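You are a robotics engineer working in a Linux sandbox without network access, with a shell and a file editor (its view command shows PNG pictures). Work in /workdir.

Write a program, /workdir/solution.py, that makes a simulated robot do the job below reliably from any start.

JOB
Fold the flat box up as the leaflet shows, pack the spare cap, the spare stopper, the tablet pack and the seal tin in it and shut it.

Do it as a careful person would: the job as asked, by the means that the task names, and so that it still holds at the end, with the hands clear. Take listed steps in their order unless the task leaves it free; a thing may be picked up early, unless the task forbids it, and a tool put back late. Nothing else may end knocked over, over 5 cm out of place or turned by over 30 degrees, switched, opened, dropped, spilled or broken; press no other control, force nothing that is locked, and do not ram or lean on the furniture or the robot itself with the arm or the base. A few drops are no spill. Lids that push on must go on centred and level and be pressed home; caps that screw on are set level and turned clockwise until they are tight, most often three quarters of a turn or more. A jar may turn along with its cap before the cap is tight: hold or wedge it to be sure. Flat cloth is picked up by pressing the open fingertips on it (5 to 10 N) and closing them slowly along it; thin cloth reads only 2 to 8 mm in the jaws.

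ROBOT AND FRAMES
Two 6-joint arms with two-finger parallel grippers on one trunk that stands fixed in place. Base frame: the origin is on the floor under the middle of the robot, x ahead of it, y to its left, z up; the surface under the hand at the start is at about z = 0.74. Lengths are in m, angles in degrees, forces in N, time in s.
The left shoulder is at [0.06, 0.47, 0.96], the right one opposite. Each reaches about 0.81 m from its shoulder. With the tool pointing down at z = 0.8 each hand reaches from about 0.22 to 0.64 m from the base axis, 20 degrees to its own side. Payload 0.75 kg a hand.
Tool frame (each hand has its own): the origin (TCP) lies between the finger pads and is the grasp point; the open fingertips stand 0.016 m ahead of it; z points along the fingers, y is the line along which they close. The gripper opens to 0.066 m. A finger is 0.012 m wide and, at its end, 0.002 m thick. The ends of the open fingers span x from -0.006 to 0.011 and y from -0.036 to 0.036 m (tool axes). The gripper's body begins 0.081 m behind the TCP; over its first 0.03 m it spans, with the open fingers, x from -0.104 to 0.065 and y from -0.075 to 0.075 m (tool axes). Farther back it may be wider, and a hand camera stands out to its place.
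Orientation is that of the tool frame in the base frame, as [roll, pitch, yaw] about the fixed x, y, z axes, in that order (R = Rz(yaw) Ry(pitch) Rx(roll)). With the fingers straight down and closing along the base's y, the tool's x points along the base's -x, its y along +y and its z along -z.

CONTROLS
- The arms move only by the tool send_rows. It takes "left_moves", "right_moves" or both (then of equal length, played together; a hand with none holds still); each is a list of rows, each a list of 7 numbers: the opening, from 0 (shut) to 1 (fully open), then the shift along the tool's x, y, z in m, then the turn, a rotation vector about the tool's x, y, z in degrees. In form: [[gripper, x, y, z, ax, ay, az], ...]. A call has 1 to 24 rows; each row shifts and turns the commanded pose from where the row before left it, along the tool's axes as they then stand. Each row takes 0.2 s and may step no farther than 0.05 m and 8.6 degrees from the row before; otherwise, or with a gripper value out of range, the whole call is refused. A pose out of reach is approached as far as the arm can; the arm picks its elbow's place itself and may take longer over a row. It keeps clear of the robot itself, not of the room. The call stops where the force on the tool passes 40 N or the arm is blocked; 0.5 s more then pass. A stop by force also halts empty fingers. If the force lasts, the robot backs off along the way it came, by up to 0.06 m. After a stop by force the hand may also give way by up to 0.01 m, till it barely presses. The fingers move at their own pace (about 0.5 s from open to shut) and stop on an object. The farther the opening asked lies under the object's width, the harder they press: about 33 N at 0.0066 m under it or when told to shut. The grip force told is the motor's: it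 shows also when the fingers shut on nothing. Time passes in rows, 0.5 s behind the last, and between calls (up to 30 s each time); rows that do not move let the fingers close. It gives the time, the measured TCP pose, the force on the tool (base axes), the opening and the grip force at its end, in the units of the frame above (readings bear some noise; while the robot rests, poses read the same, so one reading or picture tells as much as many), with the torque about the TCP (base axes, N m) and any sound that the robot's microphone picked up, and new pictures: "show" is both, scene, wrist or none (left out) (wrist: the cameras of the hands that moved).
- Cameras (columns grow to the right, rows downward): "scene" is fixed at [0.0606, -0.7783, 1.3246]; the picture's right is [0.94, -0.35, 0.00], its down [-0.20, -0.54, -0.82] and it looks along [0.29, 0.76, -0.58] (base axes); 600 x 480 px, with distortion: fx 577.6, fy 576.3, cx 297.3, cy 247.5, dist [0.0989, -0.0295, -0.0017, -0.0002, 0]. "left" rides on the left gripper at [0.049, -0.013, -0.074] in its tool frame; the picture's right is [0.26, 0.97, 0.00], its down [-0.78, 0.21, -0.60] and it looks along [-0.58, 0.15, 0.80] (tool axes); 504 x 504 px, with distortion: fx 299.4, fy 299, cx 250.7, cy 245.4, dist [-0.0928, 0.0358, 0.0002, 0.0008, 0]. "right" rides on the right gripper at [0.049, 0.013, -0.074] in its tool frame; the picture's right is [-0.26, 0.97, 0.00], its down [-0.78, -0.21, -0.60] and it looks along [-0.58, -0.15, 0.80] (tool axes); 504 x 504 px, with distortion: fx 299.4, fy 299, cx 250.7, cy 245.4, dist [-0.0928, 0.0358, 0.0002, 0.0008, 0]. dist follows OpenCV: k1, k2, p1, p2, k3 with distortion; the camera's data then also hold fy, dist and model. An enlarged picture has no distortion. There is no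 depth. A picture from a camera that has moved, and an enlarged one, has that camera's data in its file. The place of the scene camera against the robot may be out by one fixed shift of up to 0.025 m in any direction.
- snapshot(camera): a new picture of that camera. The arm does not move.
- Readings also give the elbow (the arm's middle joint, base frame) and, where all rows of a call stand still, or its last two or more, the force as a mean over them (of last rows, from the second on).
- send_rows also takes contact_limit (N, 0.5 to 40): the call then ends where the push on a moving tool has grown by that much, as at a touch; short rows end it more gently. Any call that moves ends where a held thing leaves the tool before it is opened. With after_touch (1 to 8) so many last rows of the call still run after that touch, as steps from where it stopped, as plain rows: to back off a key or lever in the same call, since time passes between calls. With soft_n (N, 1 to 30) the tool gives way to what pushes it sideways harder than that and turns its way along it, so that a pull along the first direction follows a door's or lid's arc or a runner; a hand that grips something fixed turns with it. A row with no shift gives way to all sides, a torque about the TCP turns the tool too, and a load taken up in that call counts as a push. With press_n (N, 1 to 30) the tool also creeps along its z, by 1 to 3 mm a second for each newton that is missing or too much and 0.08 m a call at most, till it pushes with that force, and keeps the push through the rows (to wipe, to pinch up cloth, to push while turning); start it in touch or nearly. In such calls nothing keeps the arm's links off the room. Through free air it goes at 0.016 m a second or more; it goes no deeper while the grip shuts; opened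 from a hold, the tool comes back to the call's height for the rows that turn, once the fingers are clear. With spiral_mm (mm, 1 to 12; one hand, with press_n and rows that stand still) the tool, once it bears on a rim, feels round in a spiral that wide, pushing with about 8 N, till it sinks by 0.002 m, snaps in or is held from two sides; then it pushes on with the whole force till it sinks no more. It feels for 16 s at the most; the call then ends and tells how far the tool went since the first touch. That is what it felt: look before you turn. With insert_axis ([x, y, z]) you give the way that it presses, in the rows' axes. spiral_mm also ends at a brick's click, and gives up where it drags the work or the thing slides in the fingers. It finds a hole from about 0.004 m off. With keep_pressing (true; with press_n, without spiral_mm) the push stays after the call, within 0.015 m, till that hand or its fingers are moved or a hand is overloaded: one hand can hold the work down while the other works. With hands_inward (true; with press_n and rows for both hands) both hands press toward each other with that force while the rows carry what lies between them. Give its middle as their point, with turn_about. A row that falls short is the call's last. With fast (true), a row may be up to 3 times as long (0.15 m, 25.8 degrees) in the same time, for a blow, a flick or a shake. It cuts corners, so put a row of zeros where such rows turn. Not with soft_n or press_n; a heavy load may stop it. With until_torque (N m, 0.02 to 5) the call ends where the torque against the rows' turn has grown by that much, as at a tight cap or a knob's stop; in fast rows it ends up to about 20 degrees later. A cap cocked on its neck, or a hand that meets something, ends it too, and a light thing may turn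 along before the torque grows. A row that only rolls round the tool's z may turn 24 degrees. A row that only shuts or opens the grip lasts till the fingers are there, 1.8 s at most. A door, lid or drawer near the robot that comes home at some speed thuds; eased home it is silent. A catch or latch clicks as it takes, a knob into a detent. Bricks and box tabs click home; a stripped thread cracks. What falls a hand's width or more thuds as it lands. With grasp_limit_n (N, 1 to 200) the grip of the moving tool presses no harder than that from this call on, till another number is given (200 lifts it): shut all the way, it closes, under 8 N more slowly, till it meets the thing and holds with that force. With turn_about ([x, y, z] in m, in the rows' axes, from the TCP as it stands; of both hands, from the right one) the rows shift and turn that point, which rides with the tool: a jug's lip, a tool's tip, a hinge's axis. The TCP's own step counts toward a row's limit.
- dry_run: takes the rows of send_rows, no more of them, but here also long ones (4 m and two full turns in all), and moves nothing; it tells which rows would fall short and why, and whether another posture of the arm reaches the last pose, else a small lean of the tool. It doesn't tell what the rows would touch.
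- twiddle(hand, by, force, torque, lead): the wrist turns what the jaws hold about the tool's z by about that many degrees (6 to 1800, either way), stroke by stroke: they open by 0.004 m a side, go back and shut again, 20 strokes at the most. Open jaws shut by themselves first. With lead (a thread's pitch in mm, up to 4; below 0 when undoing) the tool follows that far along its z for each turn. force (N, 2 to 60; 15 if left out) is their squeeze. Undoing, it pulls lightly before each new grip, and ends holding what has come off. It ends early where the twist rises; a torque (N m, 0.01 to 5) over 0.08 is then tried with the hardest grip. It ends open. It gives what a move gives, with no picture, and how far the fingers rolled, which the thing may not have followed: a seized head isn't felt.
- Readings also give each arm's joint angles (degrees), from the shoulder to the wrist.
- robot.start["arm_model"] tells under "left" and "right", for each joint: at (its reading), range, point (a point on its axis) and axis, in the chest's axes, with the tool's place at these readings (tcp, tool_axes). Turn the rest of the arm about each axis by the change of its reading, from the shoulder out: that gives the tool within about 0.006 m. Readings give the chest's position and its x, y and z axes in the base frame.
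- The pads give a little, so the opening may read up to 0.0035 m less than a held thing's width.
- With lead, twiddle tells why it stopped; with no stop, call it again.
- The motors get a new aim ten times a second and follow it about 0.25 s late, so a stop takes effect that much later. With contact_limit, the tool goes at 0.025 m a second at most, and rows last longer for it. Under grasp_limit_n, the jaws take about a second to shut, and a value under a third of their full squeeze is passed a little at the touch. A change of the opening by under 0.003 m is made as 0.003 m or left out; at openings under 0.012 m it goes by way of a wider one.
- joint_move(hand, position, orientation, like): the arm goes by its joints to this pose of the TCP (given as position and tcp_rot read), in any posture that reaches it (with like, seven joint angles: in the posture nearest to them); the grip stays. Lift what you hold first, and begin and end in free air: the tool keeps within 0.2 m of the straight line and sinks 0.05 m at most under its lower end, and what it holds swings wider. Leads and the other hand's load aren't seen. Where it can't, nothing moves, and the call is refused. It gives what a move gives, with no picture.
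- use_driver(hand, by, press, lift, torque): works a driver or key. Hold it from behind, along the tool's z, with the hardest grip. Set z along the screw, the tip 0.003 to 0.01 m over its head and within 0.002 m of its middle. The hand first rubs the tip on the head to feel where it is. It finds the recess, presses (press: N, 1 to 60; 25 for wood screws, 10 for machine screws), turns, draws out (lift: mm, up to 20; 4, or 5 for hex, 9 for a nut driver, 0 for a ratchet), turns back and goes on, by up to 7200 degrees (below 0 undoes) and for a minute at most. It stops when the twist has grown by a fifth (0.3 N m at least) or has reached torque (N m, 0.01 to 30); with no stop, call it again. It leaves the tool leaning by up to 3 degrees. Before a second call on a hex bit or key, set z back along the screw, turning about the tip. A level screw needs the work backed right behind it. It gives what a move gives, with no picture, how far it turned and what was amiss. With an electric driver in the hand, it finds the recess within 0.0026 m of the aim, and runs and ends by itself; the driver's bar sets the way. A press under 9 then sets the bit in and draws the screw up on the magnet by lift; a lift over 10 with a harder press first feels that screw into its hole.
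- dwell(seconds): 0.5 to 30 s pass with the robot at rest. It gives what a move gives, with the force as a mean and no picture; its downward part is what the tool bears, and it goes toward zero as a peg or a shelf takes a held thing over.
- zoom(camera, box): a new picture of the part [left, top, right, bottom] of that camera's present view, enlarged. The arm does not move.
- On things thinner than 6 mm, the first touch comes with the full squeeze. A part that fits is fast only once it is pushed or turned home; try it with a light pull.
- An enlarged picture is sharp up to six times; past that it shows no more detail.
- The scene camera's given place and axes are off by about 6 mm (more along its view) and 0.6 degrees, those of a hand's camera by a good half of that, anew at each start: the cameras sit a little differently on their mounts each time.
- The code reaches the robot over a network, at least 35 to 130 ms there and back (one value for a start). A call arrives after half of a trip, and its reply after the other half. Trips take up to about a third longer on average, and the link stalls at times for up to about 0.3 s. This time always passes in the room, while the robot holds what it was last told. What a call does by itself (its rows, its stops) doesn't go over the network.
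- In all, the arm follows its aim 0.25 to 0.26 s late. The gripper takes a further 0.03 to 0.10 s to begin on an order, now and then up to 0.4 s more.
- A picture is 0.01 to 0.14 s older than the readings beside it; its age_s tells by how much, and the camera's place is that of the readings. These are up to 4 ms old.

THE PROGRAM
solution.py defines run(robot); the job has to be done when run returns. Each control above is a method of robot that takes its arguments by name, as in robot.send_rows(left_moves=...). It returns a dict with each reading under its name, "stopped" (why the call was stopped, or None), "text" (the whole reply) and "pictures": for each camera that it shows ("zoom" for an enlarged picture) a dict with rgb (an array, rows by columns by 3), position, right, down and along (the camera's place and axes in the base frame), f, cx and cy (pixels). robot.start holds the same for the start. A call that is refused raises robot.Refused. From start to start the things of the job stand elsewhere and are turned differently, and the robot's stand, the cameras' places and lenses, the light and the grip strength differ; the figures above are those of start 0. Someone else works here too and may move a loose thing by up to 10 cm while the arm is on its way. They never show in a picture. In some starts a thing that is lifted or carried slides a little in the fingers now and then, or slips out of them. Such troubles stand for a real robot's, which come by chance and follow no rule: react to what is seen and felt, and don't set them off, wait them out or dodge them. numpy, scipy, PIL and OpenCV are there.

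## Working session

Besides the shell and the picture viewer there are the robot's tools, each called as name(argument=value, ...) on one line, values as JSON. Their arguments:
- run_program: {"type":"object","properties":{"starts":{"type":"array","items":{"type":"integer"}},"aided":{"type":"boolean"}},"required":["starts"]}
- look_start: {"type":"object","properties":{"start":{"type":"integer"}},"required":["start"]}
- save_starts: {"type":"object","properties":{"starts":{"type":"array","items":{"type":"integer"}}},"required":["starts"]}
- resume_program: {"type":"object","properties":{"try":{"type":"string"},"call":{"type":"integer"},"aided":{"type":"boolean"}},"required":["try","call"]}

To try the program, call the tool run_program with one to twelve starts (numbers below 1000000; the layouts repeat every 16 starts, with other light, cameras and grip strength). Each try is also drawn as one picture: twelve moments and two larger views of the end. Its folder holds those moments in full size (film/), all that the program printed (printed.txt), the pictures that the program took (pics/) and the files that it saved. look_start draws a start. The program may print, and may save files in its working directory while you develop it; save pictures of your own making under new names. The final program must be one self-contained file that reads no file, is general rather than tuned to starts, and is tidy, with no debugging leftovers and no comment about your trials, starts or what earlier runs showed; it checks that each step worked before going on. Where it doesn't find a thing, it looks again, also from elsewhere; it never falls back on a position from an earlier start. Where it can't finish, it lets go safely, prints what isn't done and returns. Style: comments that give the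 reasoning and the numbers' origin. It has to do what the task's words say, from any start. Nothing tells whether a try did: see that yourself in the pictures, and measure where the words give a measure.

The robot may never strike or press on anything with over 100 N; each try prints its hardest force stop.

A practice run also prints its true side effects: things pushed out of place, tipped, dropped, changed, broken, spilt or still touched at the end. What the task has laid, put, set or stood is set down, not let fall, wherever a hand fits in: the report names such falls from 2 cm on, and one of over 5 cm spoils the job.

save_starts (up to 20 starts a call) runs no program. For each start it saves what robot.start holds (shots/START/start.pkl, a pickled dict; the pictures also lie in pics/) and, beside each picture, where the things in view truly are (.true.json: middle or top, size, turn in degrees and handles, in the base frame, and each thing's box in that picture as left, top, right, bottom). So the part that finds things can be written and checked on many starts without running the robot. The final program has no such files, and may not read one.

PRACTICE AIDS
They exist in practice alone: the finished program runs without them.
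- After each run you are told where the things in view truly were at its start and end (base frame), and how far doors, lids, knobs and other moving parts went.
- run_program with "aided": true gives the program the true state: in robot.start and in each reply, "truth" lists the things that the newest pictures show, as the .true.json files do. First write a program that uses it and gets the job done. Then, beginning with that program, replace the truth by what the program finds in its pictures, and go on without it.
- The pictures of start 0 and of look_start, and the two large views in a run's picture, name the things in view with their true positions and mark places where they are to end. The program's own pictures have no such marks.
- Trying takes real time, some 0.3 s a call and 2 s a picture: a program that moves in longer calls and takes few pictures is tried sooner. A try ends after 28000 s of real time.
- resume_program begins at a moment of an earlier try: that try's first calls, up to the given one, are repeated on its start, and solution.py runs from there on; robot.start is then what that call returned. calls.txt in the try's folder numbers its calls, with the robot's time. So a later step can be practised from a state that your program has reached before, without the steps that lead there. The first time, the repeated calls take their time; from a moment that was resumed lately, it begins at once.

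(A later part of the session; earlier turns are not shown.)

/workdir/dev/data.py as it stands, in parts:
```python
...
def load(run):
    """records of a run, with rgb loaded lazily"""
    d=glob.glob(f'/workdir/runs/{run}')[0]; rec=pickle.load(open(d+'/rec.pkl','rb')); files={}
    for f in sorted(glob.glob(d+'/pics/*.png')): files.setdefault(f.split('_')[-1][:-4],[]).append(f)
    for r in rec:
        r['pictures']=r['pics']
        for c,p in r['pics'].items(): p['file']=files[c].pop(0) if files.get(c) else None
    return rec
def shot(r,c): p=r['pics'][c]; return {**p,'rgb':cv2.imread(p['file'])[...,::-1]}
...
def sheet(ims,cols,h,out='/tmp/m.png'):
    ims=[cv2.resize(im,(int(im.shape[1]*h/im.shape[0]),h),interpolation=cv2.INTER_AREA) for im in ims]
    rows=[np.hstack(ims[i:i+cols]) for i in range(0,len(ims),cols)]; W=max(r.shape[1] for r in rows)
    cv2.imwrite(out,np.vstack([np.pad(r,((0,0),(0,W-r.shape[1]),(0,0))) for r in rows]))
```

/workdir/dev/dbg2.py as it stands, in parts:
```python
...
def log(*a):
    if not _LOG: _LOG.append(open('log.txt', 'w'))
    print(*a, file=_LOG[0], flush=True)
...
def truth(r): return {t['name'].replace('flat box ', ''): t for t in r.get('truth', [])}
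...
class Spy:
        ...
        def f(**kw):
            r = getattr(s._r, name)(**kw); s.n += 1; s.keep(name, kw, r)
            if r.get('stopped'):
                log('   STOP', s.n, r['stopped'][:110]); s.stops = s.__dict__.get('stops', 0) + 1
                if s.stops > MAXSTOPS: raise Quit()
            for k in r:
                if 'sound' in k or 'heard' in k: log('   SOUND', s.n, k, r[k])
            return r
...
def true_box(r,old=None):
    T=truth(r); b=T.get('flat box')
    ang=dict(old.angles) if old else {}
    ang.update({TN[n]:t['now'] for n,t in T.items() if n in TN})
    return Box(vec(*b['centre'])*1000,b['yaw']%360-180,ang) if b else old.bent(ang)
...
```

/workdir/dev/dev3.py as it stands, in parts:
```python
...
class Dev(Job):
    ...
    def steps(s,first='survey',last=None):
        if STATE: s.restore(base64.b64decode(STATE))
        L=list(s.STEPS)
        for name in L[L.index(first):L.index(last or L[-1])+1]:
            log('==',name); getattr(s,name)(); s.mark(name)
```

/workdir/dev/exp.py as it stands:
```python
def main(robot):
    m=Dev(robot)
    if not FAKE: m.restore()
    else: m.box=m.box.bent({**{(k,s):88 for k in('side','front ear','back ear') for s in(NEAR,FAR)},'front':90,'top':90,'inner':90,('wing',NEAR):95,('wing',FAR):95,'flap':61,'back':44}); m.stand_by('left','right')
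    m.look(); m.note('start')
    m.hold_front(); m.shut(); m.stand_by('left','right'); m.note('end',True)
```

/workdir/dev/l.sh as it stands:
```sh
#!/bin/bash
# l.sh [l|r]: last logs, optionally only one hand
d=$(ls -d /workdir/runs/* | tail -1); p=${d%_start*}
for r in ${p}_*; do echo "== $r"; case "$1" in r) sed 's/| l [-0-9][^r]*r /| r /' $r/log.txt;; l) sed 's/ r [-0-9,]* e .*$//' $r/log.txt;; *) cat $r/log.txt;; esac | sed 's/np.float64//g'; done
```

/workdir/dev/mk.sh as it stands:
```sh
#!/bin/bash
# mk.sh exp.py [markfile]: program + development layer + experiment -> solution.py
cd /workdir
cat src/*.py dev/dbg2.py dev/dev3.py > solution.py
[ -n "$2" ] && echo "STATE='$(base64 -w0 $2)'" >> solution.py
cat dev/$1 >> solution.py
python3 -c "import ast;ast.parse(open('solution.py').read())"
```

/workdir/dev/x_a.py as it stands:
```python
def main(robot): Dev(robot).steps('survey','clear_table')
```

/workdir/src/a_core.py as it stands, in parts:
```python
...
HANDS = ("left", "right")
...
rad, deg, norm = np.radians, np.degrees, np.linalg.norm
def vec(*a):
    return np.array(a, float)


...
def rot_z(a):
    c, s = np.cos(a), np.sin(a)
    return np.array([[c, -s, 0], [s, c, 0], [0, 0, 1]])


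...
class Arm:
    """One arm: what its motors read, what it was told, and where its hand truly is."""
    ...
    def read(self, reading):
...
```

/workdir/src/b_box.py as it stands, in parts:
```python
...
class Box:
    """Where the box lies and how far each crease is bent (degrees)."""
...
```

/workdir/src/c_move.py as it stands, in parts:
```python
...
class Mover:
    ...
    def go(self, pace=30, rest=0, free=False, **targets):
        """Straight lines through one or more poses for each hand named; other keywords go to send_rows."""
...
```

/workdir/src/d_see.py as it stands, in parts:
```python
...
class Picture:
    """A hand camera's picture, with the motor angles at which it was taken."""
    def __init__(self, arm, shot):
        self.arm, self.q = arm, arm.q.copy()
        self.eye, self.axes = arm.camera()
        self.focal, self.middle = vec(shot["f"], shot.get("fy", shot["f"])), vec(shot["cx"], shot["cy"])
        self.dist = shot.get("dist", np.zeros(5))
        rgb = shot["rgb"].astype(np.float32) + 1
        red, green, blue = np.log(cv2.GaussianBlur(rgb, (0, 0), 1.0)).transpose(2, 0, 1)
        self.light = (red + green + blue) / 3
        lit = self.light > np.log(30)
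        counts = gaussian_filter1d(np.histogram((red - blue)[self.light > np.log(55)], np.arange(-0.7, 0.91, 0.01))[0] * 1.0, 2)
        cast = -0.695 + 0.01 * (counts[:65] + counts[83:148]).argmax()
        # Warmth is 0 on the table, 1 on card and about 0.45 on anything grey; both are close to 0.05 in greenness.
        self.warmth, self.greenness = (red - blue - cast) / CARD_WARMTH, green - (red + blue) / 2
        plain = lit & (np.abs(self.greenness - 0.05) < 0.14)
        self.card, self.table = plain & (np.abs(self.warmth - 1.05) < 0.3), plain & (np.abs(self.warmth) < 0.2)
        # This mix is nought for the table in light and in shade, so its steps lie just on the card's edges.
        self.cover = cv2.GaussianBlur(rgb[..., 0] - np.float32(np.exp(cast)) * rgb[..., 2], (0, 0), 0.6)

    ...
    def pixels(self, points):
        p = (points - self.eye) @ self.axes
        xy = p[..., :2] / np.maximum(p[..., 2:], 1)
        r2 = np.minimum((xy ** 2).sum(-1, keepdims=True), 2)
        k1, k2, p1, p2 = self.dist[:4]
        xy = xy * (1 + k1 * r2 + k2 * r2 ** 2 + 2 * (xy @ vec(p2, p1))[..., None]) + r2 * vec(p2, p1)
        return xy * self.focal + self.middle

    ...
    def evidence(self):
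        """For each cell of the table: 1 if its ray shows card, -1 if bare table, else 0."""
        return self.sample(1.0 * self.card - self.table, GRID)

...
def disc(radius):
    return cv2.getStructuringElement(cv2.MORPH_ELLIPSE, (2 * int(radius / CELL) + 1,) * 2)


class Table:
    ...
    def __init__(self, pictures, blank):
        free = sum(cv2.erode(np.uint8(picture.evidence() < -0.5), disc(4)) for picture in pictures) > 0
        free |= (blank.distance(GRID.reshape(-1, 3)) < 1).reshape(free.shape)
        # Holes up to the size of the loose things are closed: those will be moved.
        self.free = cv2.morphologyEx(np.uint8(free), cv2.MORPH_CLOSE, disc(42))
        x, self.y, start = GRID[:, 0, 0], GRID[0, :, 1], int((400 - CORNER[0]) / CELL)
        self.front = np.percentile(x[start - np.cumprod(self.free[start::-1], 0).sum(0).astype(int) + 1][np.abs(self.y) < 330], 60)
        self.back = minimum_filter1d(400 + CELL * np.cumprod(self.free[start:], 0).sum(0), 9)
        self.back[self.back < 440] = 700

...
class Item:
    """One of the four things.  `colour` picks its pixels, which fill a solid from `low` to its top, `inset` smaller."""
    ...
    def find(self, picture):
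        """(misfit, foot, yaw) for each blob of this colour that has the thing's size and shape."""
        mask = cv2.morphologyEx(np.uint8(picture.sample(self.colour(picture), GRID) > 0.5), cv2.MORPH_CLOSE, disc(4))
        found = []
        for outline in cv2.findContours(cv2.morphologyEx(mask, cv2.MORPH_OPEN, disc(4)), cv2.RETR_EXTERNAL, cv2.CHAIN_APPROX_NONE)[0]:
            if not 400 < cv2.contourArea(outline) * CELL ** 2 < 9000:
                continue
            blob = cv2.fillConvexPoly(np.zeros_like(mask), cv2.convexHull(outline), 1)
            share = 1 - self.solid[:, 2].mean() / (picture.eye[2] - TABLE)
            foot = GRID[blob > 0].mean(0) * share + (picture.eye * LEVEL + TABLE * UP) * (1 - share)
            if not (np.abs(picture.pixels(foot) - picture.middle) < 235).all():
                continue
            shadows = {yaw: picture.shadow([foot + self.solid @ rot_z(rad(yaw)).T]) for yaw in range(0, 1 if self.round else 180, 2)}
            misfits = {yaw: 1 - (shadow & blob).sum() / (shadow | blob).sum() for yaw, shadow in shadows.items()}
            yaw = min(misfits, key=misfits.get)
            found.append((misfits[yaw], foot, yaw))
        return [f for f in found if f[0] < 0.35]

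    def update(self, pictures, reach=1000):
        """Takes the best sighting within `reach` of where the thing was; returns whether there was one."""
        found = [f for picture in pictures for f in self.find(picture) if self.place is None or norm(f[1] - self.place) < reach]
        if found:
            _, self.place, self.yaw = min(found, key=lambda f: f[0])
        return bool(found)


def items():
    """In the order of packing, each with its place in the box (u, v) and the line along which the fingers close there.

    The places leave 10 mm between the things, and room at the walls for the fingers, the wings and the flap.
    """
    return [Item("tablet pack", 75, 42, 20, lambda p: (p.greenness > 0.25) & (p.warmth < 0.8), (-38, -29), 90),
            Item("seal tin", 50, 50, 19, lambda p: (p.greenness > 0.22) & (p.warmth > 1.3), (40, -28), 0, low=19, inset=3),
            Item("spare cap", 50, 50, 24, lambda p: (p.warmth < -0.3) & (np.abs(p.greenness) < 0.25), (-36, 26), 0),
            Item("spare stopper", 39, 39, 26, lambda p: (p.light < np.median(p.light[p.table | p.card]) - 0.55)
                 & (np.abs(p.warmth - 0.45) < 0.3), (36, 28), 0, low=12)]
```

```bash
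cd /workdir; sed -n '/def pack/,$p' dev/fold_v1.py; grep -n "def steer" -A22 dev/core_v1.py dev/fold_v1.py | head -50
```

```text
    def pack(self, hand, source, width, across, spot, closing):
        arm = self.arms[hand]
        target = self.box.at(*spot, CARD + source[2] - TABLE + 1)
        R1 = self.grasp_axes(hand, target, closing)
        turns = [R1 if across is None else rot_z(np.arctan2(np.cross(R1[:, 1], s * across)[2], R1[:, 1] @ across * s)) @ R1 for s in (1, -1)]
        if across is None:
            turns = [rot_z(rad(a)) @ R1 for a in range(-180, 180, 15)]
        ok = [R for R in turns if all(within(arm.solve(Pose(source + up * UP, R, 0))) for up in (0, 190))]
        R0 = min(ok, key=lambda R: np.abs(arm.solve(Pose(source, R, 0)) - arm.solve(Pose(target, R1, 0)))[3:].sum())
        pose = Pose(source, R0, SPAN)
        self.hover(**{hand: pose.but(shift=90 * UP)})
        self.go(**{hand: pose.but(shift=40 * UP)}, free=True)
        self.go(**{hand: pose}, pace=12)
        self.grip(hand, 0, 10)
        self.note("gripped")
        high = 190 if hand == "right" else 80
        there = Pose(target, R1, 0)
        self.go(**{hand: pose.but(shift=high * UP, g=0)}, pace=25)
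        way = [self.box.way(0, -130, high), self.box.way(0, -60, 150), 60 * UP] if hand == "right" else [70 * UP]
        self.hover(**{hand: there.but(shift=way[0])})
        self.go(**{hand: [there.but(shift=w) for w in way]}, pace=25, free=True)
        self.go(**{hand: there}, pace=10)
        self.note("set")
        self.grip(hand, width + 8)
        self.go(**{hand: [there.but(g=width + 8, shift=w) for w in way[::-1]]}, pace=25)

    def hold_front(self):
        R = tool(-self.box.way(-1, 0, 1), self.box.way(0, 1))
        pose = Pose(self.box.at(-43, 70.8, 33), R, 30)
        self.hover(left=pose.but(shift=80 * UP))
        self.go(left=pose, pace=12, free=True)
        self.grip("left", 0, 25)
        self.go(left=pose.but(g=0, push=-8 * UP, lead=0), pace=5)
        self.note("holding")

    def over_lid(self, back, lid, reach=None, push=0):
        """The open right hand's front fingertip on the lid, `reach` from its crease; or the other one behind the back wall too."""
        box = self.box.bent({"back": back, "lid": lid})
        on = lambda s: box.local(box.at(0, -117 - s, 0, "lid"))
        lean = np.interp(back + lid, (60, 152), (50, 34))
        if reach is None:
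            rear = vec(0, -77, 37)
            tip = min(map(on, np.arange(55, 72, 0.25)), key=lambda p: abs(np.linalg.norm(p - rear) - SPAN - 2))
            lean = deg(np.arctan2(*(tip - rear)[:0:-1]))
        else:
            face = vec(0, -np.sin(rad(lean - 22.6)), np.cos(rad(lean - 22.6)))
            tip = on(reach) if 90 - back - lid < lean - 22.6 else on(137.9) - (137.9 - reach) * face
        R = tool(-box.way(0, -np.tan(rad(lean)), 1), box.way(0, 1))
        if FAKE: self.box = box
        return Pose(box.at(*tip), R, SPAN, (0, SPAN / 2 + 2, TIP), box.way(0, push))

    def on_flap(self, lid, flap, push=0, off=0, radius=20):
        box = self.box.bent({"back": 90, "lid": lid, "flap": flap})
        R = tool(-box.way(0, np.tan(rad(55)), 1), box.way(0, -1))
        return Pose(box.at(0, -254.9 - radius, -off, "flap"), R, 0, push=push * box.way(0, 0, 1, "flap") * vec(1, 1, 0))

    def shut(self):
        back, lid, flap = (self.box.angles[k] for k in ("back", "lid", "flap"))
        start = self.over_lid(back, lid, 122)
        self.hover(right=start.but(shift=self.box.way(0, -70, 40)))
        self.go(right=start.but(shift=self.box.way(0, -15)), pace=15, free=True)
        self.go(right=[self.over_lid(a, 10, 122) for a in np.linspace(back, 90, 7)], pace=15)
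        self.note("up")
        self.go(right=[self.over_lid(91, a, 122) for a in np.linspace(10, 36, 3)], pace=12)
        self.note("36")
        held = self.arms["left"].goal.but(push=(0, 0, 0), lead=1)
        self.go(left=held, pace=50)
        self.grip("left", 18)
        self.go(left=[held.but(g=18, shift=self.box.way(*w)) for w in ((0, 2, 21), (0, 60, 26), (0, 130, 60))], pace=15)
        self.note("left off")
        self.look(False)
        for steps in (((42, 122), (48, 100)), ((54, 80), (58, 68))):
            self.go(right=[self.over_lid(90, *s) for s in steps], pace=6)
            self.note(steps[-1])
        self.hover(left=self.on_flap(62, flap, off=45))
        self.look(False)
        self.steer(right=self.over_lid(90, 64))
        self.note("64")
        self.mark("ajar")
        self.shut3(flap)

    def shut3(self, flap):
        self.look(False)
        lid = self.box.angles["lid"]
        self.go(left=self.on_flap(lid, flap, off=6), pace=10, free=True)
        self.note("near")
        for lid, bend, push in ((lid, flap + 15, 4), (lid, 92, 6), (lid + 2, 106, 6), (70, 108, 6), (75, 106, 6), (79, 103, 6)):
            self.steer(2, left=self.on_flap(lid, bend, push), right=self.over_lid(90, lid, push=0.5 * push))
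            self.note((lid, bend, self.arms["left"].trim.round(), self.arms["right"].trim.round()))
        self.go(left=self.on_flap(79, 90, off=15), right=self.over_lid(90, 80), pace=6)
        self.note("in")
        self.close_up((0, 40, 40), 70)
        press = Pose(self.box.at(0, 45, 46), self.arms["left"].goal.R, 0)
        self.go(left=[press.but(shift=self.box.way(0, 35, 50)), press.but(shift=40 * UP)], pace=12)
        for up, f in ((22, 0), (12, 4), (0, 5), (0, 10)):
            self.go(left=press.but(shift=up * UP, push=-f * UP), pace=4)
            self.note((up, f))
        self.lift_clear("right", height=140)
        self.note("right off")
        self.go(left=press.but(shift=30 * UP), pace=6)
        self.note("eased")
        self.robot.dwell(seconds=20)
        self.note("later")
dev/core_v1.py:278:    def steer(self, tolerance=1.5, pace=4, **poses):
dev/core_v1.py-279-        """Goes to the poses against an unknown load: what is missing is added to the command, call by call."""
dev/core_v1.py-280-        for _ in range(4):
dev/core_v1.py-281-            self.go(pace=pace, **{h: p.but(shift=self.arms[h].trim) for h, p in poses.items()})
dev/core_v1.py-282-            missing = {h: p.p - self.arms[h].point(p.at) for h, p in poses.items()}
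dev/core_v1.py-283-            for h, m in missing.items():
dev/core_v1.py-284-                self.arms[h].trim = np.clip(self.arms[h].trim + 0.7 * m, -25, 25)
dev/core_v1.py-285-            if max(map(np.linalg.norm, missing.values())) < tolerance:
dev/core_v1.py-286-                return True
dev/core_v1.py-287-        return False
```

```bash
cd /workdir/dev; ./mk.sh x_a.py; cat > t_stop.py <<'E'
from data import *
ims=[]
for st in (0,1,3,7,9,10,11,13):
    rec=load(f'049_start{st}'); _,err,c,yaw=pickle.load(open(f'cal_{st}.pkl','rb')); box=Box(c,yaw); T=true_box(rec[0]); arms={h:Arm(h,rec[0]) for h in HANDS}; pics=[]; things={}
    for r in rec:
        things.update(truth(r))
        for h in HANDS:
            if h in r['pics']: arms[h].errors=err[h]; arms[h].read(r); s=shot(r,h); pics.append(Picture(arms[h],s)); pics[-1].rgb=s['rgb']
    row=[]
    for it in items():
        P=box.centre+rot_z(rad(box.yaw-T.yaw))@(vec(*things[it.name]['centre'])*1000-T.centre)
        ok=[p for p in pics if (np.abs(p.pixels(P)-vec(250,130))<vec(200,90)).all()]
        if not ok: row+= [np.zeros((60,60,3),np.uint8)]*2; continue
        p=min(ok,key=lambda p:norm(p.eye-P)); u,v=p.pixels(P).astype(int)
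        im=p.rgb[v-35:v+35,u-35:u+35,::-1]; m=it.colour(p)[v-35:v+35,u-35:u+35]
        row+=[im,np.uint8(np.dstack([m*255]*3))]
    ims+=row
sheet(ims,8,120)
E
python3 t_stop.py
```

```text
(no output)
```

View /tmp/m.png

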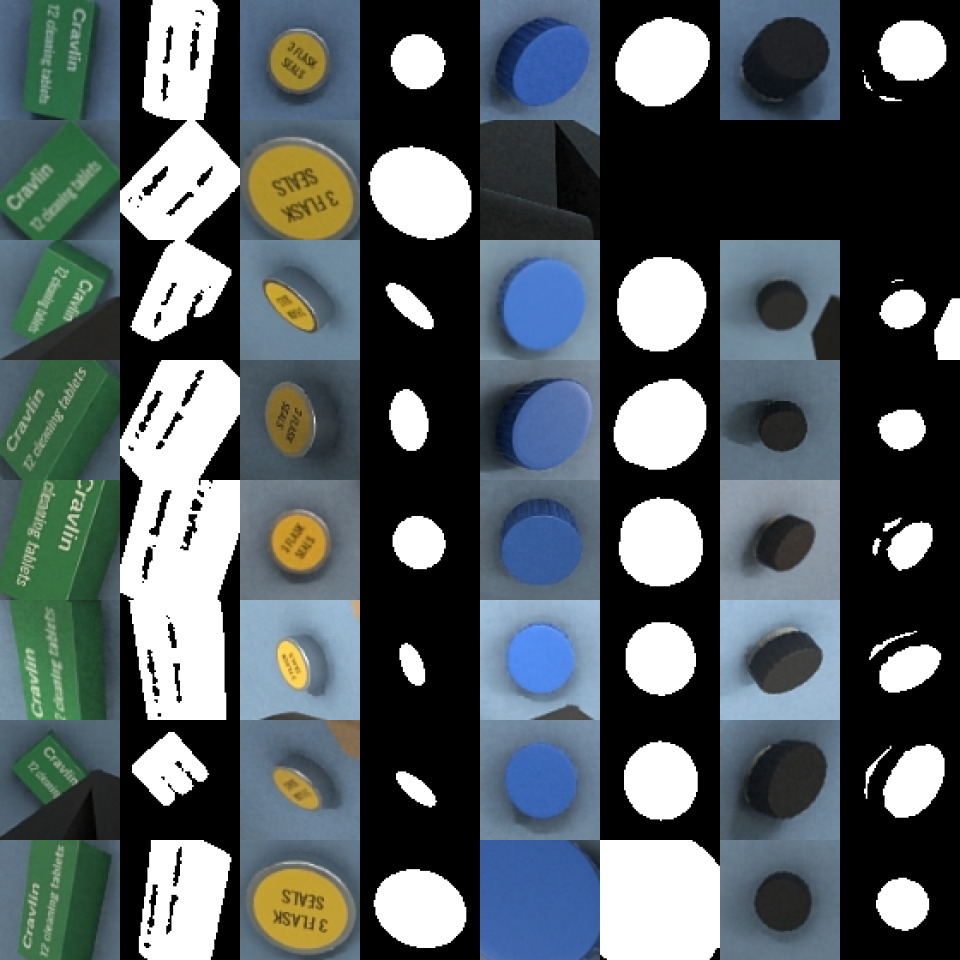

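```bash
cd /workdir/dev; cat > t_item.py <<'E'
from data import *
D=[]
for st in (0,1,3,7,9,10,11,13):
    rec=load(f'049_start{st}'); _,err,c,yaw=pickle.load(open(f'cal_{st}.pkl','rb')); box=Box(c,yaw); T=true_box(rec[0]); arms={h:Arm(h,rec[0]) for h in HANDS}; pics=[]; things={}
    for r in rec:
        things.update(truth(r))
        for h in HANDS:
            if h in r['pics']: arms[h].errors=err[h]; arms[h].read(r); s=shot(r,h); pics.append(Picture(arms[h],s))
    D.append((st,pics,{n:box.centre+rot_z(rad(box.yaw-T.yaw))@(vec(*t['centre'])*1000-T.centre) for n,t in things.items() if 'centre' in t}))
dark=lambda p,d:(p.light < np.median(p.light[p.table | p.card]) - d)
V={}
for ins in (0,1.5): V[f'stop top {ins}']=Item("spare stopper",39,39,26,lambda p:dark(p,.55)&(np.abs(p.warmth-.45)<.3),0,0,low=26,inset=ins)
for d,low in ((.6,0),(.6,6),(.75,6)): V[f'stop dark {d} {low}']=Item("spare stopper",39,39,26,lambda p,d=d:dark(p,d)&(p.warmth<.8),0,0,low=low)
for ins in (3,4.5,5.5): V[f'tin {ins}']=Item("seal tin",50,50,19,lambda p:(p.greenness>.22)&(p.warmth>1.3),0,0,low=19,inset=ins)
for n,it in V.items():
    R=[];false=0;miss=0
    for st,pics,T in D:
        F=[(f[0],norm((f[1]-T[it.name])[:2])) for p in pics for f in it.find(p)]
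        R+=[f for f in F if f[1]<20]; false+=sum(f[1]>=20 for f in F); miss+=not any(f[1]<20 for f in F)
    R=np.array(R); print(n,'n',len(R),'misfit',np.percentile(R[:,0]*100,[10,50,90]),'err',np.percentile(R[:,1],[50,90,100]),'false',false,'miss',miss)
E
python3 t_item.py
```

```text
stop top 0 n 43 misfit [16.1 21.2 29. ] err [ 3.6  8.  13.4] false 4 miss 1
stop top 1.5 n 42 misfit [ 7.4 12.7 23.1] err [ 3.6  7.5 11.3] false 5 miss 1
stop dark 0.6 0 n 44 misfit [16.4 21.  27.9] err [2.4 3.8 6.7] false 4 miss 1
stop dark 0.6 6 n 46 misfit [11.2 14.7 23. ] err [2.5 4.8 7.5] false 7 miss 1
stop dark 0.75 6 n 42 misfit [15.9 19.6 28. ] err [2.  3.8 4.7] false 3 miss 1
tin 3 n 33 misfit [18.3 23.5 31.4] err [1.7 3.2 5.6] false 0 miss 0
tin 4.5 n 42 misfit [ 8.  16.3 28.6] err [1.9 4.  6.4] false 0 miss 0
tin 5.5 n 45 misfit [ 3.2  9.  26.7] err [1.8 3.9 6.4] false 0 miss 0
```

```bash
cd /workdir; python3 - <<'E'
p='src/d_see.py'; s=open(p).read()
s=s.replace('''            if not (np.abs(picture.pixels(foot) - picture.middle) < 235).all():
                continue
''','''            around = np.abs(picture.evidence())[cv2.dilate(blob, disc(21)) > cv2.dilate(blob, disc(12))]
            if (np.abs(picture.pixels(foot) - picture.middle) > 235).any() or around.mean() < 0.5:
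                continue
''')
s=s.replace("low=19, inset=3)","low=19, inset=5.5)")
s=s.replace('''np.median(p.light[p.table | p.card]) - 0.55)
                 & (np.abs(p.warmth - 0.45) < 0.3), (36, 28), 0, low=12)]''','''np.median(p.light[p.table | p.card]) - 0.6)
                 & (p.warmth < 0.8) & (p.warmth > -0.3) & (p.greenness < 0.2), (36, 28), 0, low=2, inset=1.5)]''')
s=s.replace("return [f for f in found if f[0] < 0.35]","return [f for f in found if f[0] < 0.3]")
open(p,'w').write(s)
E
cd dev; ./mk.sh x_a.py; python3 t_map.py
```

```text
0 168.0  | ack n4 fit 0.06 err [-2.  -1.1] worst 3 yaw -3.0 | tin n3 fit 0.03 err [-1.9 -0.6] worst 3 | cap n5 fit 0.07 err [2.2 3.1] worst 5 | per n8 fit 0.08 err [ 0.3 -0.8] worst 3
1 228.0  | ack n7 fit 0.06 err [ 4.3 -1.5] worst 11 yaw 3.0 | tin n9 fit 0.04 err [ 3.2 -0.1] worst 6 | cap n4 fit 0.06 err [-0.1  3.1] worst 4 | per n0
3 267.0  | ack n9 fit 0.07 err [-1.  -1.5] worst 6 yaw 0.0 | tin n7 fit 0.01 err [-0.7 -1.5] worst 2 | cap n6 fit 0.07 err [1.5 1.5] worst 3 | per n6 fit 0.06 err [2.8 0.2] worst 4
7 153.0  | ack n8 fit 0.04 err [-0.4 -0.6] worst 2 yaw -2.0 | tin n6 fit 0.03 err [-1.5 -0.4] worst 2 | cap n3 fit 0.09 err [ 3.4 -0.1] worst 3 | per n1 fit 0.29 err [ 3.9 -5.4] worst 7
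9 174.0  | ack n7 fit 0.05 err [ 1.2 -0.6] worst 3 yaw 0.0 | tin n4 fit 0.02 err [ 0.2 -0.3] worst 5 | cap n8 fit 0.05 err [1.6 0.6] worst 9 | per n5 fit 0.13 err [1.2 0.5] worst 4
10 321.0  | ack n8 fit 0.04 err [ 1.3 -0.9] worst 6 yaw 1.0 | tin n3 fit 0.13 err [1.2 0.7] worst 1 | cap n8 fit 0.05 err [-1.4 -1.4] worst 6 | per n11 fit 0.12 err [-0.1  0.5] worst 4
11 174.0  | ack n2 fit 0.08 err [ 1.7 -1.2] worst 9 yaw -2.0 | tin n4 fit 0.12 err [1.2 0.8] worst 3 | cap n6 fit 0.04 err [0.8 0.2] worst 3 | per n8 fit 0.09 err [1.  0.3] worst 4
13 174.0  | ack n7 fit 0.06 err [ 2.3 -0.8] worst 5 yaw 0.0 | tin n6 fit 0.02 err [1.9 2.3] worst 3 | cap n8 fit 0.06 err [-1.7 -0.2] worst 4 | per n5 fit 0.07 err [0.2 1.6] worst 2
```

View /tmp/m.png

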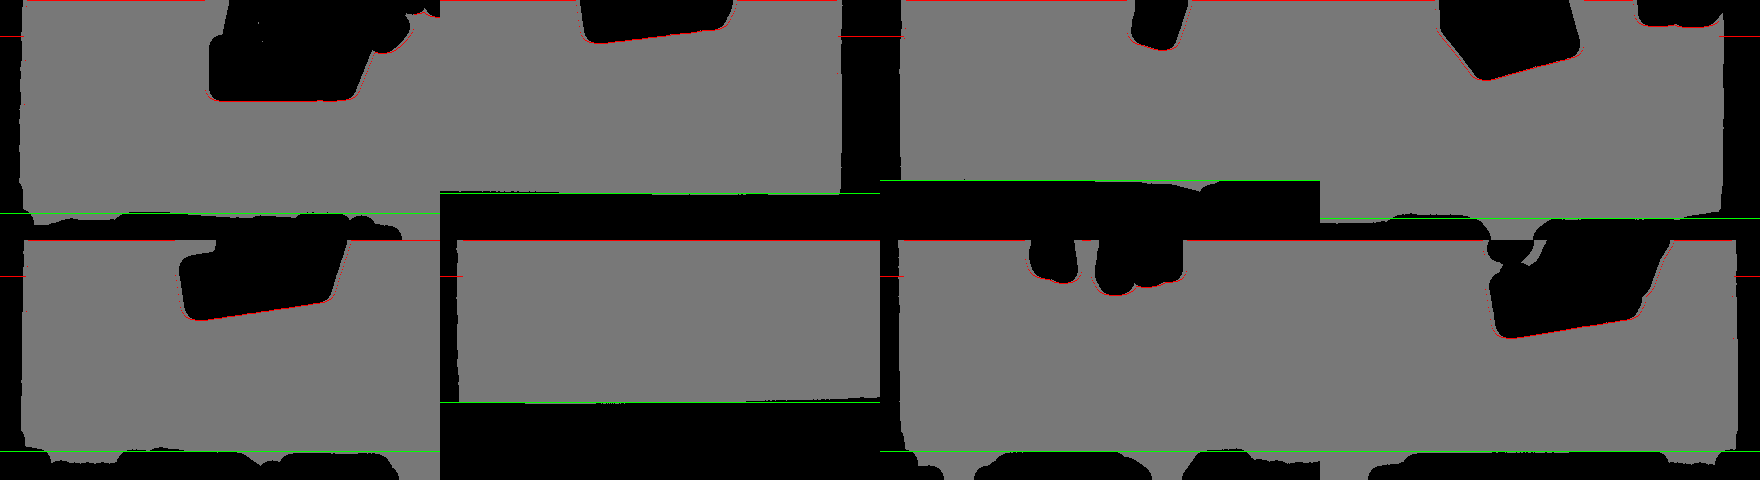

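```bash
cd /workdir; python3 - <<'E'
p='src/d_see.py'; s=open(p).read()
s=s.replace('''        # This mix is nought''','''        # Brightness counts from that of the table; white paper may come close to its hue, but is much brighter.
        self.light -= np.median(self.light[self.table | self.card] if (self.table | self.card).any() else self.light)
        self.table &= self.light < 0.4
        # This mix is nought''')
s=s.replace('''lambda p: (p.light < np.median(p.light[p.table | p.card]) - 0.6)
                 & (p.warmth < 0.8) & (p.warmth > -0.3) & (p.greenness < 0.2), (36, 28)''','''lambda p: (p.light < np.where(p.warmth > 0.25, -0.4, -0.6))
                 & (np.abs(p.warmth - 0.25) < 0.5) & (p.greenness < 0.2), (36, 28)''')
open(p,'w').write(s)
E
cd dev; ./mk.sh x_a.py; python3 t_map.py | cut -c1-8,150-; python3 - <<'E'
from data import *
ims=[]
for st in (7,10,11,3):
    rec=load(f'049_start{st}'); arms={h:Arm(h,rec[0]) for h in HANDS}; L=[]
    for r in rec:
        for h in HANDS:
            if h in r['pics']: arms[h].read(r); s=shot(r,h); p=Picture(arms[h],s); im=s['rgb'][...,::-1].copy(); im2=im.copy(); im2[p.table]=(255,0,0); im2[p.card]=(0,160,255); L.append(np.hstack([im[:240],im2[:240]]))
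    ims+=[L[2],L[3]]
m=cv2.imread('/tmp/m.png'); sheet(ims,2,170,'/tmp/n.png'); n=cv2.imread('/tmp/n.png'); m=cv2.resize(m,(n.shape[1],m.shape[0]*n.shape[1]//m.shape[1])); cv2.imwrite('/tmp/m.png',np.vstack([m,n]))
E
```

```text
0 168.0 8 fit 0.08 err [ 0.3 -0.8] worst 3
1 228.0  n0
3 267.0  fit 0.06 err [2.8 0.2] worst 5
7 153.0  n1 fit 0.29 err [ 3.9 -5.4] worst 7
9 174.0  fit 0.11 err [1.2 0.9] worst 4
10 321.011 fit 0.12 err [-0.1  0.5] worst 4
11 174.0 fit 0.09 err [1.  0.3] worst 3
13 174.05 fit 0.07 err [0.2 1.6] worst 2
```

View /tmp/m.png

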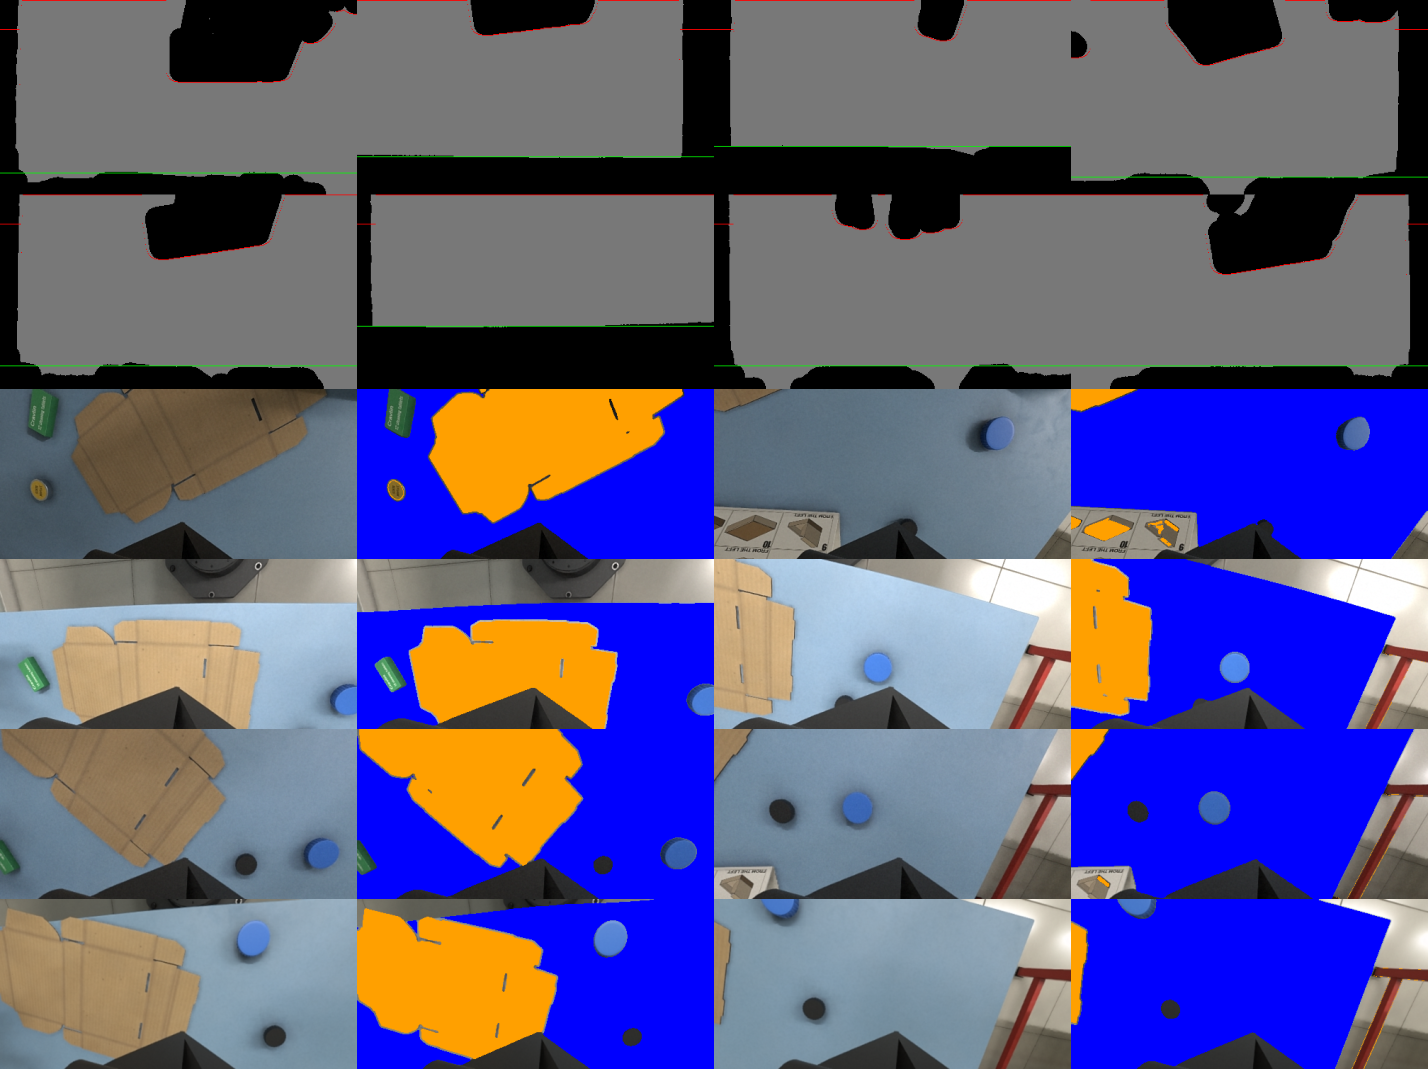

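```bash
cd /workdir; sed -i 's/np.cumprod(self.free\[start:\], 0).sum(0), 9)/np.cumprod(self.free[start:], 0).sum(0), 15)/' src/d_see.py; dev/mk.sh x_a.py
```

```text
(no output)
```

run_program(starts=[4,0], aided=true)

```text
start 4: the program ran to its end; ended at 220 s after 118 calls; force stops 0; side effects: none; picture: runs/050_start4/film.png
truly, at the start (base frame, m): flat box middle [0.441, 0.005, 0.741], turned -173.0 degrees; spare cap middle [0.39, 0.353, 0.752], turned 129.0 degrees; flat box inside top [0.442, 0.003, 0.743], turned -173.0 degrees; spare stopper middle [0.501, 0.221, 0.753], turned 144.0 degrees; tablet pack middle [0.339, -0.312, 0.75], turned -94.0 degrees; seal tin middle [0.435, -0.375, 0.749], turned -31.0 degrees; flat box wall top middle [0.426, 0.125, 0.741], turned to -0.0 degrees (shut 90.0, open 0.0); flat box inner wall middle [0.423, 0.149, 0.741], turned to 0.0 degrees (shut 90.0, open 0.0); flat box front wall middle [0.429, 0.1, 0.741], turned to -0.0 degrees (shut 90.0, open 0.0); flat box right front ear middle [0.317, 0.088, 0.741], turned to -0.0 degrees (shut 90.0, open 0.0); flat box right back ear middle [0.341, -0.103, 0.741], turned to 0.0 degrees (shut 90.0, open 0.0); flat box left front ear middle [0.541, 0.116, 0.741], turned to -0.0 degrees (shut 90.0, open 0.0); flat box right side middle [0.329, -0.009, 0.741], turned to 0.0 degrees (shut 90.0, open 0.0); flat box right lid wing middle [0.363, -0.195, 0.741], turned to 0.0 degrees (shut 90.0, open 0.0); flat box back wall middle [0.453, -0.09, 0.741], turned to -0.0 degrees (shut 90.0, open 0.0); flat box left side middle [0.554, 0.019, 0.741], turned to 0.0 degrees (shut 90.0, open 0.0)
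truly, at the end (base frame, m): flat box middle [0.441, 0.005, 0.741], turned -173.0 degrees; spare cap middle [0.388, 0.436, 0.752], turned 144.0 degrees; flat box inside top [0.442, 0.003, 0.743], turned -173.0 degrees; spare stopper middle [0.498, 0.437, 0.753], turned 173.0 degrees; tablet pack middle [0.312, -0.434, 0.75], turned -180.0 degrees; seal tin middle [0.434, -0.434, 0.749], turned -46.0 degrees; flat box front wall middle [0.429, 0.1, 0.741], turned to -0.0 degrees (shut 90.0, open 0.0); flat box wall top middle [0.426, 0.125, 0.741], turned to -0.0 degrees (shut 90.0, open 0.0); flat box lid middle [0.465, -0.18, 0.741], turned to 0.0 degrees (shut 90.0, open 0.0); flat box inner wall middle [0.423, 0.149, 0.741], turned to 0.0 degrees (shut 90.0, open 0.0); flat box back wall middle [0.453, -0.09, 0.741], turned to -0.0 degrees (shut 90.0, open 0.0); flat box right lid wing middle [0.363, -0.195, 0.741], turned to 0.0 degrees (shut 90.0, open 0.0); flat box lid flap middle [0.476, -0.265, 0.741], turned to 0.0 degrees (shut 90.0, open 0.0); flat box left front ear middle [0.541, 0.116, 0.741], turned to -0.0 degrees (shut 90.0, open 0.0); flat box right back ear middle [0.341, -0.103, 0.741], turned to 0.0 degrees (shut 90.0, open 0.0); flat box right front ear middle [0.317, 0.088, 0.741], turned to -0.0 degrees (shut 90.0, open 0.0)
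truly, parts that move: flat box wall top turns from 90 (shut) to 0 (open) degrees: -0 at the start, -0 to -0 on the way, -0 at the end; flat box inner wall turns from 90 (shut) to 0 (open) degrees: 0 at the start, 0 to 0 on the way, 0 at the end; flat box front wall turns from 90 (shut) to 0 (open) degrees: -0 at the start, -0 to -0 on the way, -0 at the end; flat box right front ear turns from 90 (shut) to 0 (open) degrees: -0 at the start, -0 to -0 on the way, -0 at the end; flat box right back ear turns from 90 (shut) to 0 (open) degrees: 0 at the start, 0 to 0 on the way, 0 at the end; flat box left front ear turns from 90 (shut) to 0 (open) degrees: -0 at the start, -0 to -0 on the way, -0 at the end; flat box right side turns from 90 (shut) to 0 (open) degrees: 0 at the start, 0 to 0 on the way, 0 at the end; flat box right lid wing turns from 90 (shut) to 0 (open) degrees: 0 at the start, 0 to 0 on the way, 0 at the end

start 0: the program ran to its end; ended at 205 s after 108 calls; force stops 0; side effects: none; picture: runs/050_start0/film.png
truly, at the start (base frame, m): flat box middle [0.297, 0.01, 0.741], turned 176.0 degrees; spare cap middle [0.323, 0.334, 0.752], turned 43.0 degrees; flat box inside top [0.297, 0.009, 0.743], turned 176.0 degrees; spare stopper middle [0.47, 0.203, 0.753], turned -141.0 degrees; tablet pack middle [0.313, -0.411, 0.75], turned -31.0 degrees; seal tin middle [0.435, -0.381, 0.749], turned 35.0 degrees; flat box lid middle [0.285, -0.176, 0.741], turned to 0.0 degrees (shut 90.0, open 0.0); flat box back wall middle [0.291, -0.085, 0.741], turned to -0.0 degrees (shut 90.0, open 0.0); flat box left lid wing middle [0.388, -0.185, 0.741], turned to 0.0 degrees (shut 90.0, open 0.0); flat box front wall middle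 [0.304, 0.106, 0.741], turned to -0.0 degrees (shut 90.0, open 0.0); flat box left back ear middle [0.404, -0.092, 0.741], turned to 0.0 degrees (shut 90.0, open 0.0); flat box wall top middle [0.305, 0.131, 0.741], turned to -0.0 degrees (shut 90.0, open 0.0); flat box inner wall middle [0.307, 0.155, 0.741], turned to 0.0 degrees (shut 90.0, open 0.0); flat box left front ear middle [0.416, 0.1, 0.741], turned to -0.0 degrees (shut 90.0, open 0.0); flat box lid flap middle [0.279, -0.262, 0.741], turned to 0.0 degrees (shut 90.0, open 0.0); flat box left side middle [0.41, 0.003, 0.741], turned to 0.0 degrees (shut 90.0, open 0.0)
truly, at the end (base frame, m): flat box middle [0.297, 0.01, 0.741], turned 176.0 degrees; spare cap middle [0.322, 0.432, 0.752], turned 73.0 degrees; flat box inside top [0.297, 0.009, 0.743], turned 176.0 degrees; spare stopper middle [0.472, 0.433, 0.753], turned -107.0 degrees; tablet pack middle [0.313, -0.411, 0.75], turned -31.0 degrees; seal tin middle [0.435, -0.435, 0.749], turned 20.0 degrees; flat box lid middle [0.285, -0.176, 0.741], turned to 0.0 degrees (shut 90.0, open 0.0); flat box front wall middle [0.304, 0.106, 0.741], turned to -0.0 degrees (shut 90.0, open 0.0); flat box wall top middle [0.305, 0.131, 0.741], turned to -0.0 degrees (shut 90.0, open 0.0); flat box inner wall middle [0.307, 0.155, 0.741], turned to 0.0 degrees (shut 90.0, open 0.0); flat box back wall middle [0.291, -0.085, 0.741], turned to -0.0 degrees (shut 90.0, open 0.0); flat box right front ear middle [0.191, 0.115, 0.741], turned to -0.0 degrees (shut 90.0, open 0.0); flat box lid flap middle [0.279, -0.262, 0.741], turned to 0.0 degrees (shut 90.0, open 0.0); flat box left lid wing middle [0.388, -0.185, 0.741], turned to 0.0 degrees (shut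 90.0, open 0.0); flat box right lid wing middle [0.182, -0.172, 0.741], turned to 0.0 degrees (shut 90.0, open 0.0); flat box right side middle [0.184, 0.018, 0.741], turned to 0.0 degrees (shut 90.0, open 0.0)
truly, parts that move: flat box lid turns from 90 (shut) to 0 (open) degrees: 0 at the start, 0 to 0 on the way, 0 at the end; flat box back wall turns from 90 (shut) to 0 (open) degrees: -0 at the start, -0 to -0 on the way, -0 at the end; flat box left lid wing turns from 90 (shut) to 0 (open) degrees: 0 at the start, 0 to 0 on the way, 0 at the end; flat box front wall turns from 90 (shut) to 0 (open) degrees: -0 at the start, -0 to -0 on the way, -0 at the end; flat box left back ear turns from 90 (shut) to 0 (open) degrees: 0 at the start, 0 to 0 on the way, 0 at the end; flat box wall top turns from 90 (shut) to 0 (open) degrees: -0 at the start, -0 to -0 on the way, -0 at the end; flat box inner wall turns from 90 (shut) to 0 (open) degrees: 0 at the start, 0 to 0 on the way, 0 at the end; flat box left front ear turns from 90 (shut) to 0 (open) degrees: -0 at the start, -0 to -0 on the way, -0 at the end
```

```bash
cd /workdir; dev/l.sh
```

```text
== /workdir/runs/050_start0
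== survey
58 cal 22 chi 2.2 blank [295.1  12.4] -3.9 front 162.0 back [508. 505. 505. 811. 811.] [('ack', [311.0, -409.0]), ('tin', [432.0, -380.0]), ('cap', [322.0, 334.0]), ('per', [471.0, 204.0])]
MARK survey 58
== clear_table
64 ('spare cap', 'gripped', 49.0, array([ 1.1, -0.1])) |  | d 0,0 0 | l 2,322,6 e -3,-2,-1 F 4,-1,4 w49
82 ('spare stopper', 'gripped', 37.8, array([0.6, 0.4])) |  | d 0,0 0 | l 141,259,6 e -1,-0,-1 F -3,1,4 w38
97 ('seal tin', 'gripped', 49.0, array([-0.2, -0.4])) |  | d 0,0 0 | r 163,-379,5 e -0,2,-2 F 0,1,3 w49
108 LOOK [294.5  12.6] -3.9 
MARK clear_table 108
== /workdir/runs/050_start4
== survey
58 cal 22 chi 1.1 blank [442.4   4.1] 7.3 front 225.0 back [652. 685. 718. 811. 811.] [('ack', [341.0, -314.0]), ('tin', [436.0, -376.0]), ('cap', [391.0, 352.0]), ('per', [502.0, 220.0])]
MARK survey 58
== clear_table
64 ('spare cap', 'gripped', 49.5, array([1.4, 0.1])) |  | d 0,0 0 | l -8,351,5 e -2,-1,-2 F 1,-0,5 w50
78 ('spare stopper', 'gripped', 37.7, array([ 0.2, -0.4])) |  | d 0,0 0 | l 88,206,6 e 0,-0,-1 F 0,-1,5 w38
93 ('seal tin', 'gripped', 48.5, array([-0.6, -0.1])) |  | d 0,0 0 | r -54,-375,5 e -0,1,-2 F 1,-1,4 w48
107 ('tablet pack', 'gripped', 41.2, array([0.7, 3.6])) |  | d 0,0 0 | r -142,-302,5 e -1,-1,-2 F -1,-1,4 w41
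118 LOOK [442.5   4.2] 7.3 
MARK clear_table 118
```

```bash
cd /workdir
cat > dev/go.sh <<'E'
#!/bin/bash
# go.sh first last [run mark]
cd /workdir; echo "def main(robot): Dev(robot).steps('$1','$2')" > dev/x_go.py; [ -n "$EXTRA" ] && echo "$EXTRA" >> dev/x_go.py
if [ -n "$3" ]; then dev/mk.sh x_go.py runs/$3/mark_$4.pkl; grep "MARK $4" runs/$3/log.txt; else dev/mk.sh x_go.py; fi
E
chmod +x dev/go.sh; EXTRA="MAXSTOPS=1" dev/go.sh sides ears 050_start4 clear_table
```

```text
MARK clear_table 118
```

resume_program(try="050_start4", call=118, aided=true)

```text
start 4: the program ran to its end; ended at 761 s after 201 calls; force stops 1, the hardest at 46 N; side effects: none; picture: runs/051_start4/film.png
truly, at the start (base frame, m): flat box middle [0.441, 0.005, 0.741], turned -173.0 degrees; spare cap middle [0.39, 0.353, 0.752], turned 129.0 degrees; flat box inside top [0.442, 0.003, 0.743], turned -173.0 degrees; spare stopper middle [0.501, 0.221, 0.753], turned 144.0 degrees; tablet pack middle [0.339, -0.312, 0.75], turned -94.0 degrees; seal tin middle [0.435, -0.375, 0.749], turned -31.0 degrees; flat box wall top middle [0.426, 0.125, 0.741], turned to -0.0 degrees (shut 90.0, open 0.0); flat box inner wall middle [0.423, 0.149, 0.741], turned to 0.0 degrees (shut 90.0, open 0.0); flat box front wall middle [0.429, 0.1, 0.741], turned to -0.0 degrees (shut 90.0, open 0.0); flat box right front ear middle [0.317, 0.088, 0.741], turned to -0.0 degrees (shut 90.0, open 0.0); flat box right back ear middle [0.341, -0.103, 0.741], turned to 0.0 degrees (shut 90.0, open 0.0); flat box left front ear middle [0.541, 0.116, 0.741], turned to -0.0 degrees (shut 90.0, open 0.0); flat box right side middle [0.329, -0.009, 0.741], turned to 0.0 degrees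 (shut 90.0, open 0.0); flat box right lid wing middle [0.363, -0.195, 0.741], turned to 0.0 degrees (shut 90.0, open 0.0); flat box back wall middle [0.453, -0.09, 0.741], turned to -0.0 degrees (shut 90.0, open 0.0); flat box left side middle [0.554, 0.019, 0.741], turned to 0.0 degrees (shut 90.0, open 0.0)
truly, at the end (base frame, m): flat box middle [0.409, 0.041, 0.742], turned -176.0 degrees; spare cap middle [0.388, 0.436, 0.752], turned 144.0 degrees; flat box inside top [0.409, 0.039, 0.743], turned -176.0 degrees; spare stopper middle [0.498, 0.437, 0.753], turned 173.0 degrees; tablet pack middle [0.312, -0.434, 0.75], turned -180.0 degrees; seal tin middle [0.434, -0.434, 0.749], turned -46.0 degrees; flat box left front ear middle [0.477, 0.119, 0.771], turned to 84.8 degrees (shut 90.0, open 0.0); flat box right front ear middle [0.331, 0.107, 0.771], turned to 88.0 degrees (shut 90.0, open 0.0); flat box lid middle [0.421, -0.145, 0.742], turned to -0.0 degrees (shut 90.0, open 0.0); flat box front wall middle [0.402, 0.136, 0.742], turned to 0.0 degrees (shut 90.0, open 0.0); flat box left side middle [0.507, 0.047, 0.762], turned to 70.5 degrees (shut 90.0, open 0.0); flat box lid flap middle [0.427, -0.231, 0.742], turned to 0.0 degrees (shut 90.0, open 0.0); flat box wall top middle [0.401, 0.161, 0.742], turned to 1.1 degrees (shut 90.0, open 0.0); flat box right side middle [0.31, 0.034, 0.762], turned to 71.2 degrees (shut 90.0, open 0.0); flat box inner wall middle [0.399, 0.186, 0.742], turned to 1.3 degrees (shut 90.0, open 0.0); flat box right lid wing middle [0.318, -0.155, 0.742], turned to 0.0 degrees (shut 90.0, open 0.0)
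truly, parts that move: flat box wall top turns from 90 (shut) to 0 (open) degrees: -0 at the start, -0.1 to 1.1 on the way, 1.1 at the end; flat box inner wall turns from 90 (shut) to 0 (open) degrees: 0 at the start, 0 to 1.8 on the way, 1.3 at the end; flat box front wall turns from 90 (shut) to 0 (open) degrees: -0 at the start, -3.8 to 0.1 on the way, 0 at the end; flat box right front ear turns from 90 (shut) to 0 (open) degrees: -0 at the start, -0.5 to 153.7 on the way, 88 at the end; flat box right back ear turns from 90 (shut) to 0 (open) degrees: 0 at the start, -0.4 to 154.5 on the way, 89.3 at the end; flat box left front ear turns from 90 (shut) to 0 (open) degrees: -0 at the start, -0.4 to 147.5 on the way, 84.8 at the end; flat box right side turns from 90 (shut) to 0 (open) degrees: 0 at the start, 0 to 134.3 on the way, 71.2 at the end; flat box right lid wing turns from 90 (shut) to 0 (open) degrees: 0 at the start, 0 to 0 on the way, 0 at the end
```

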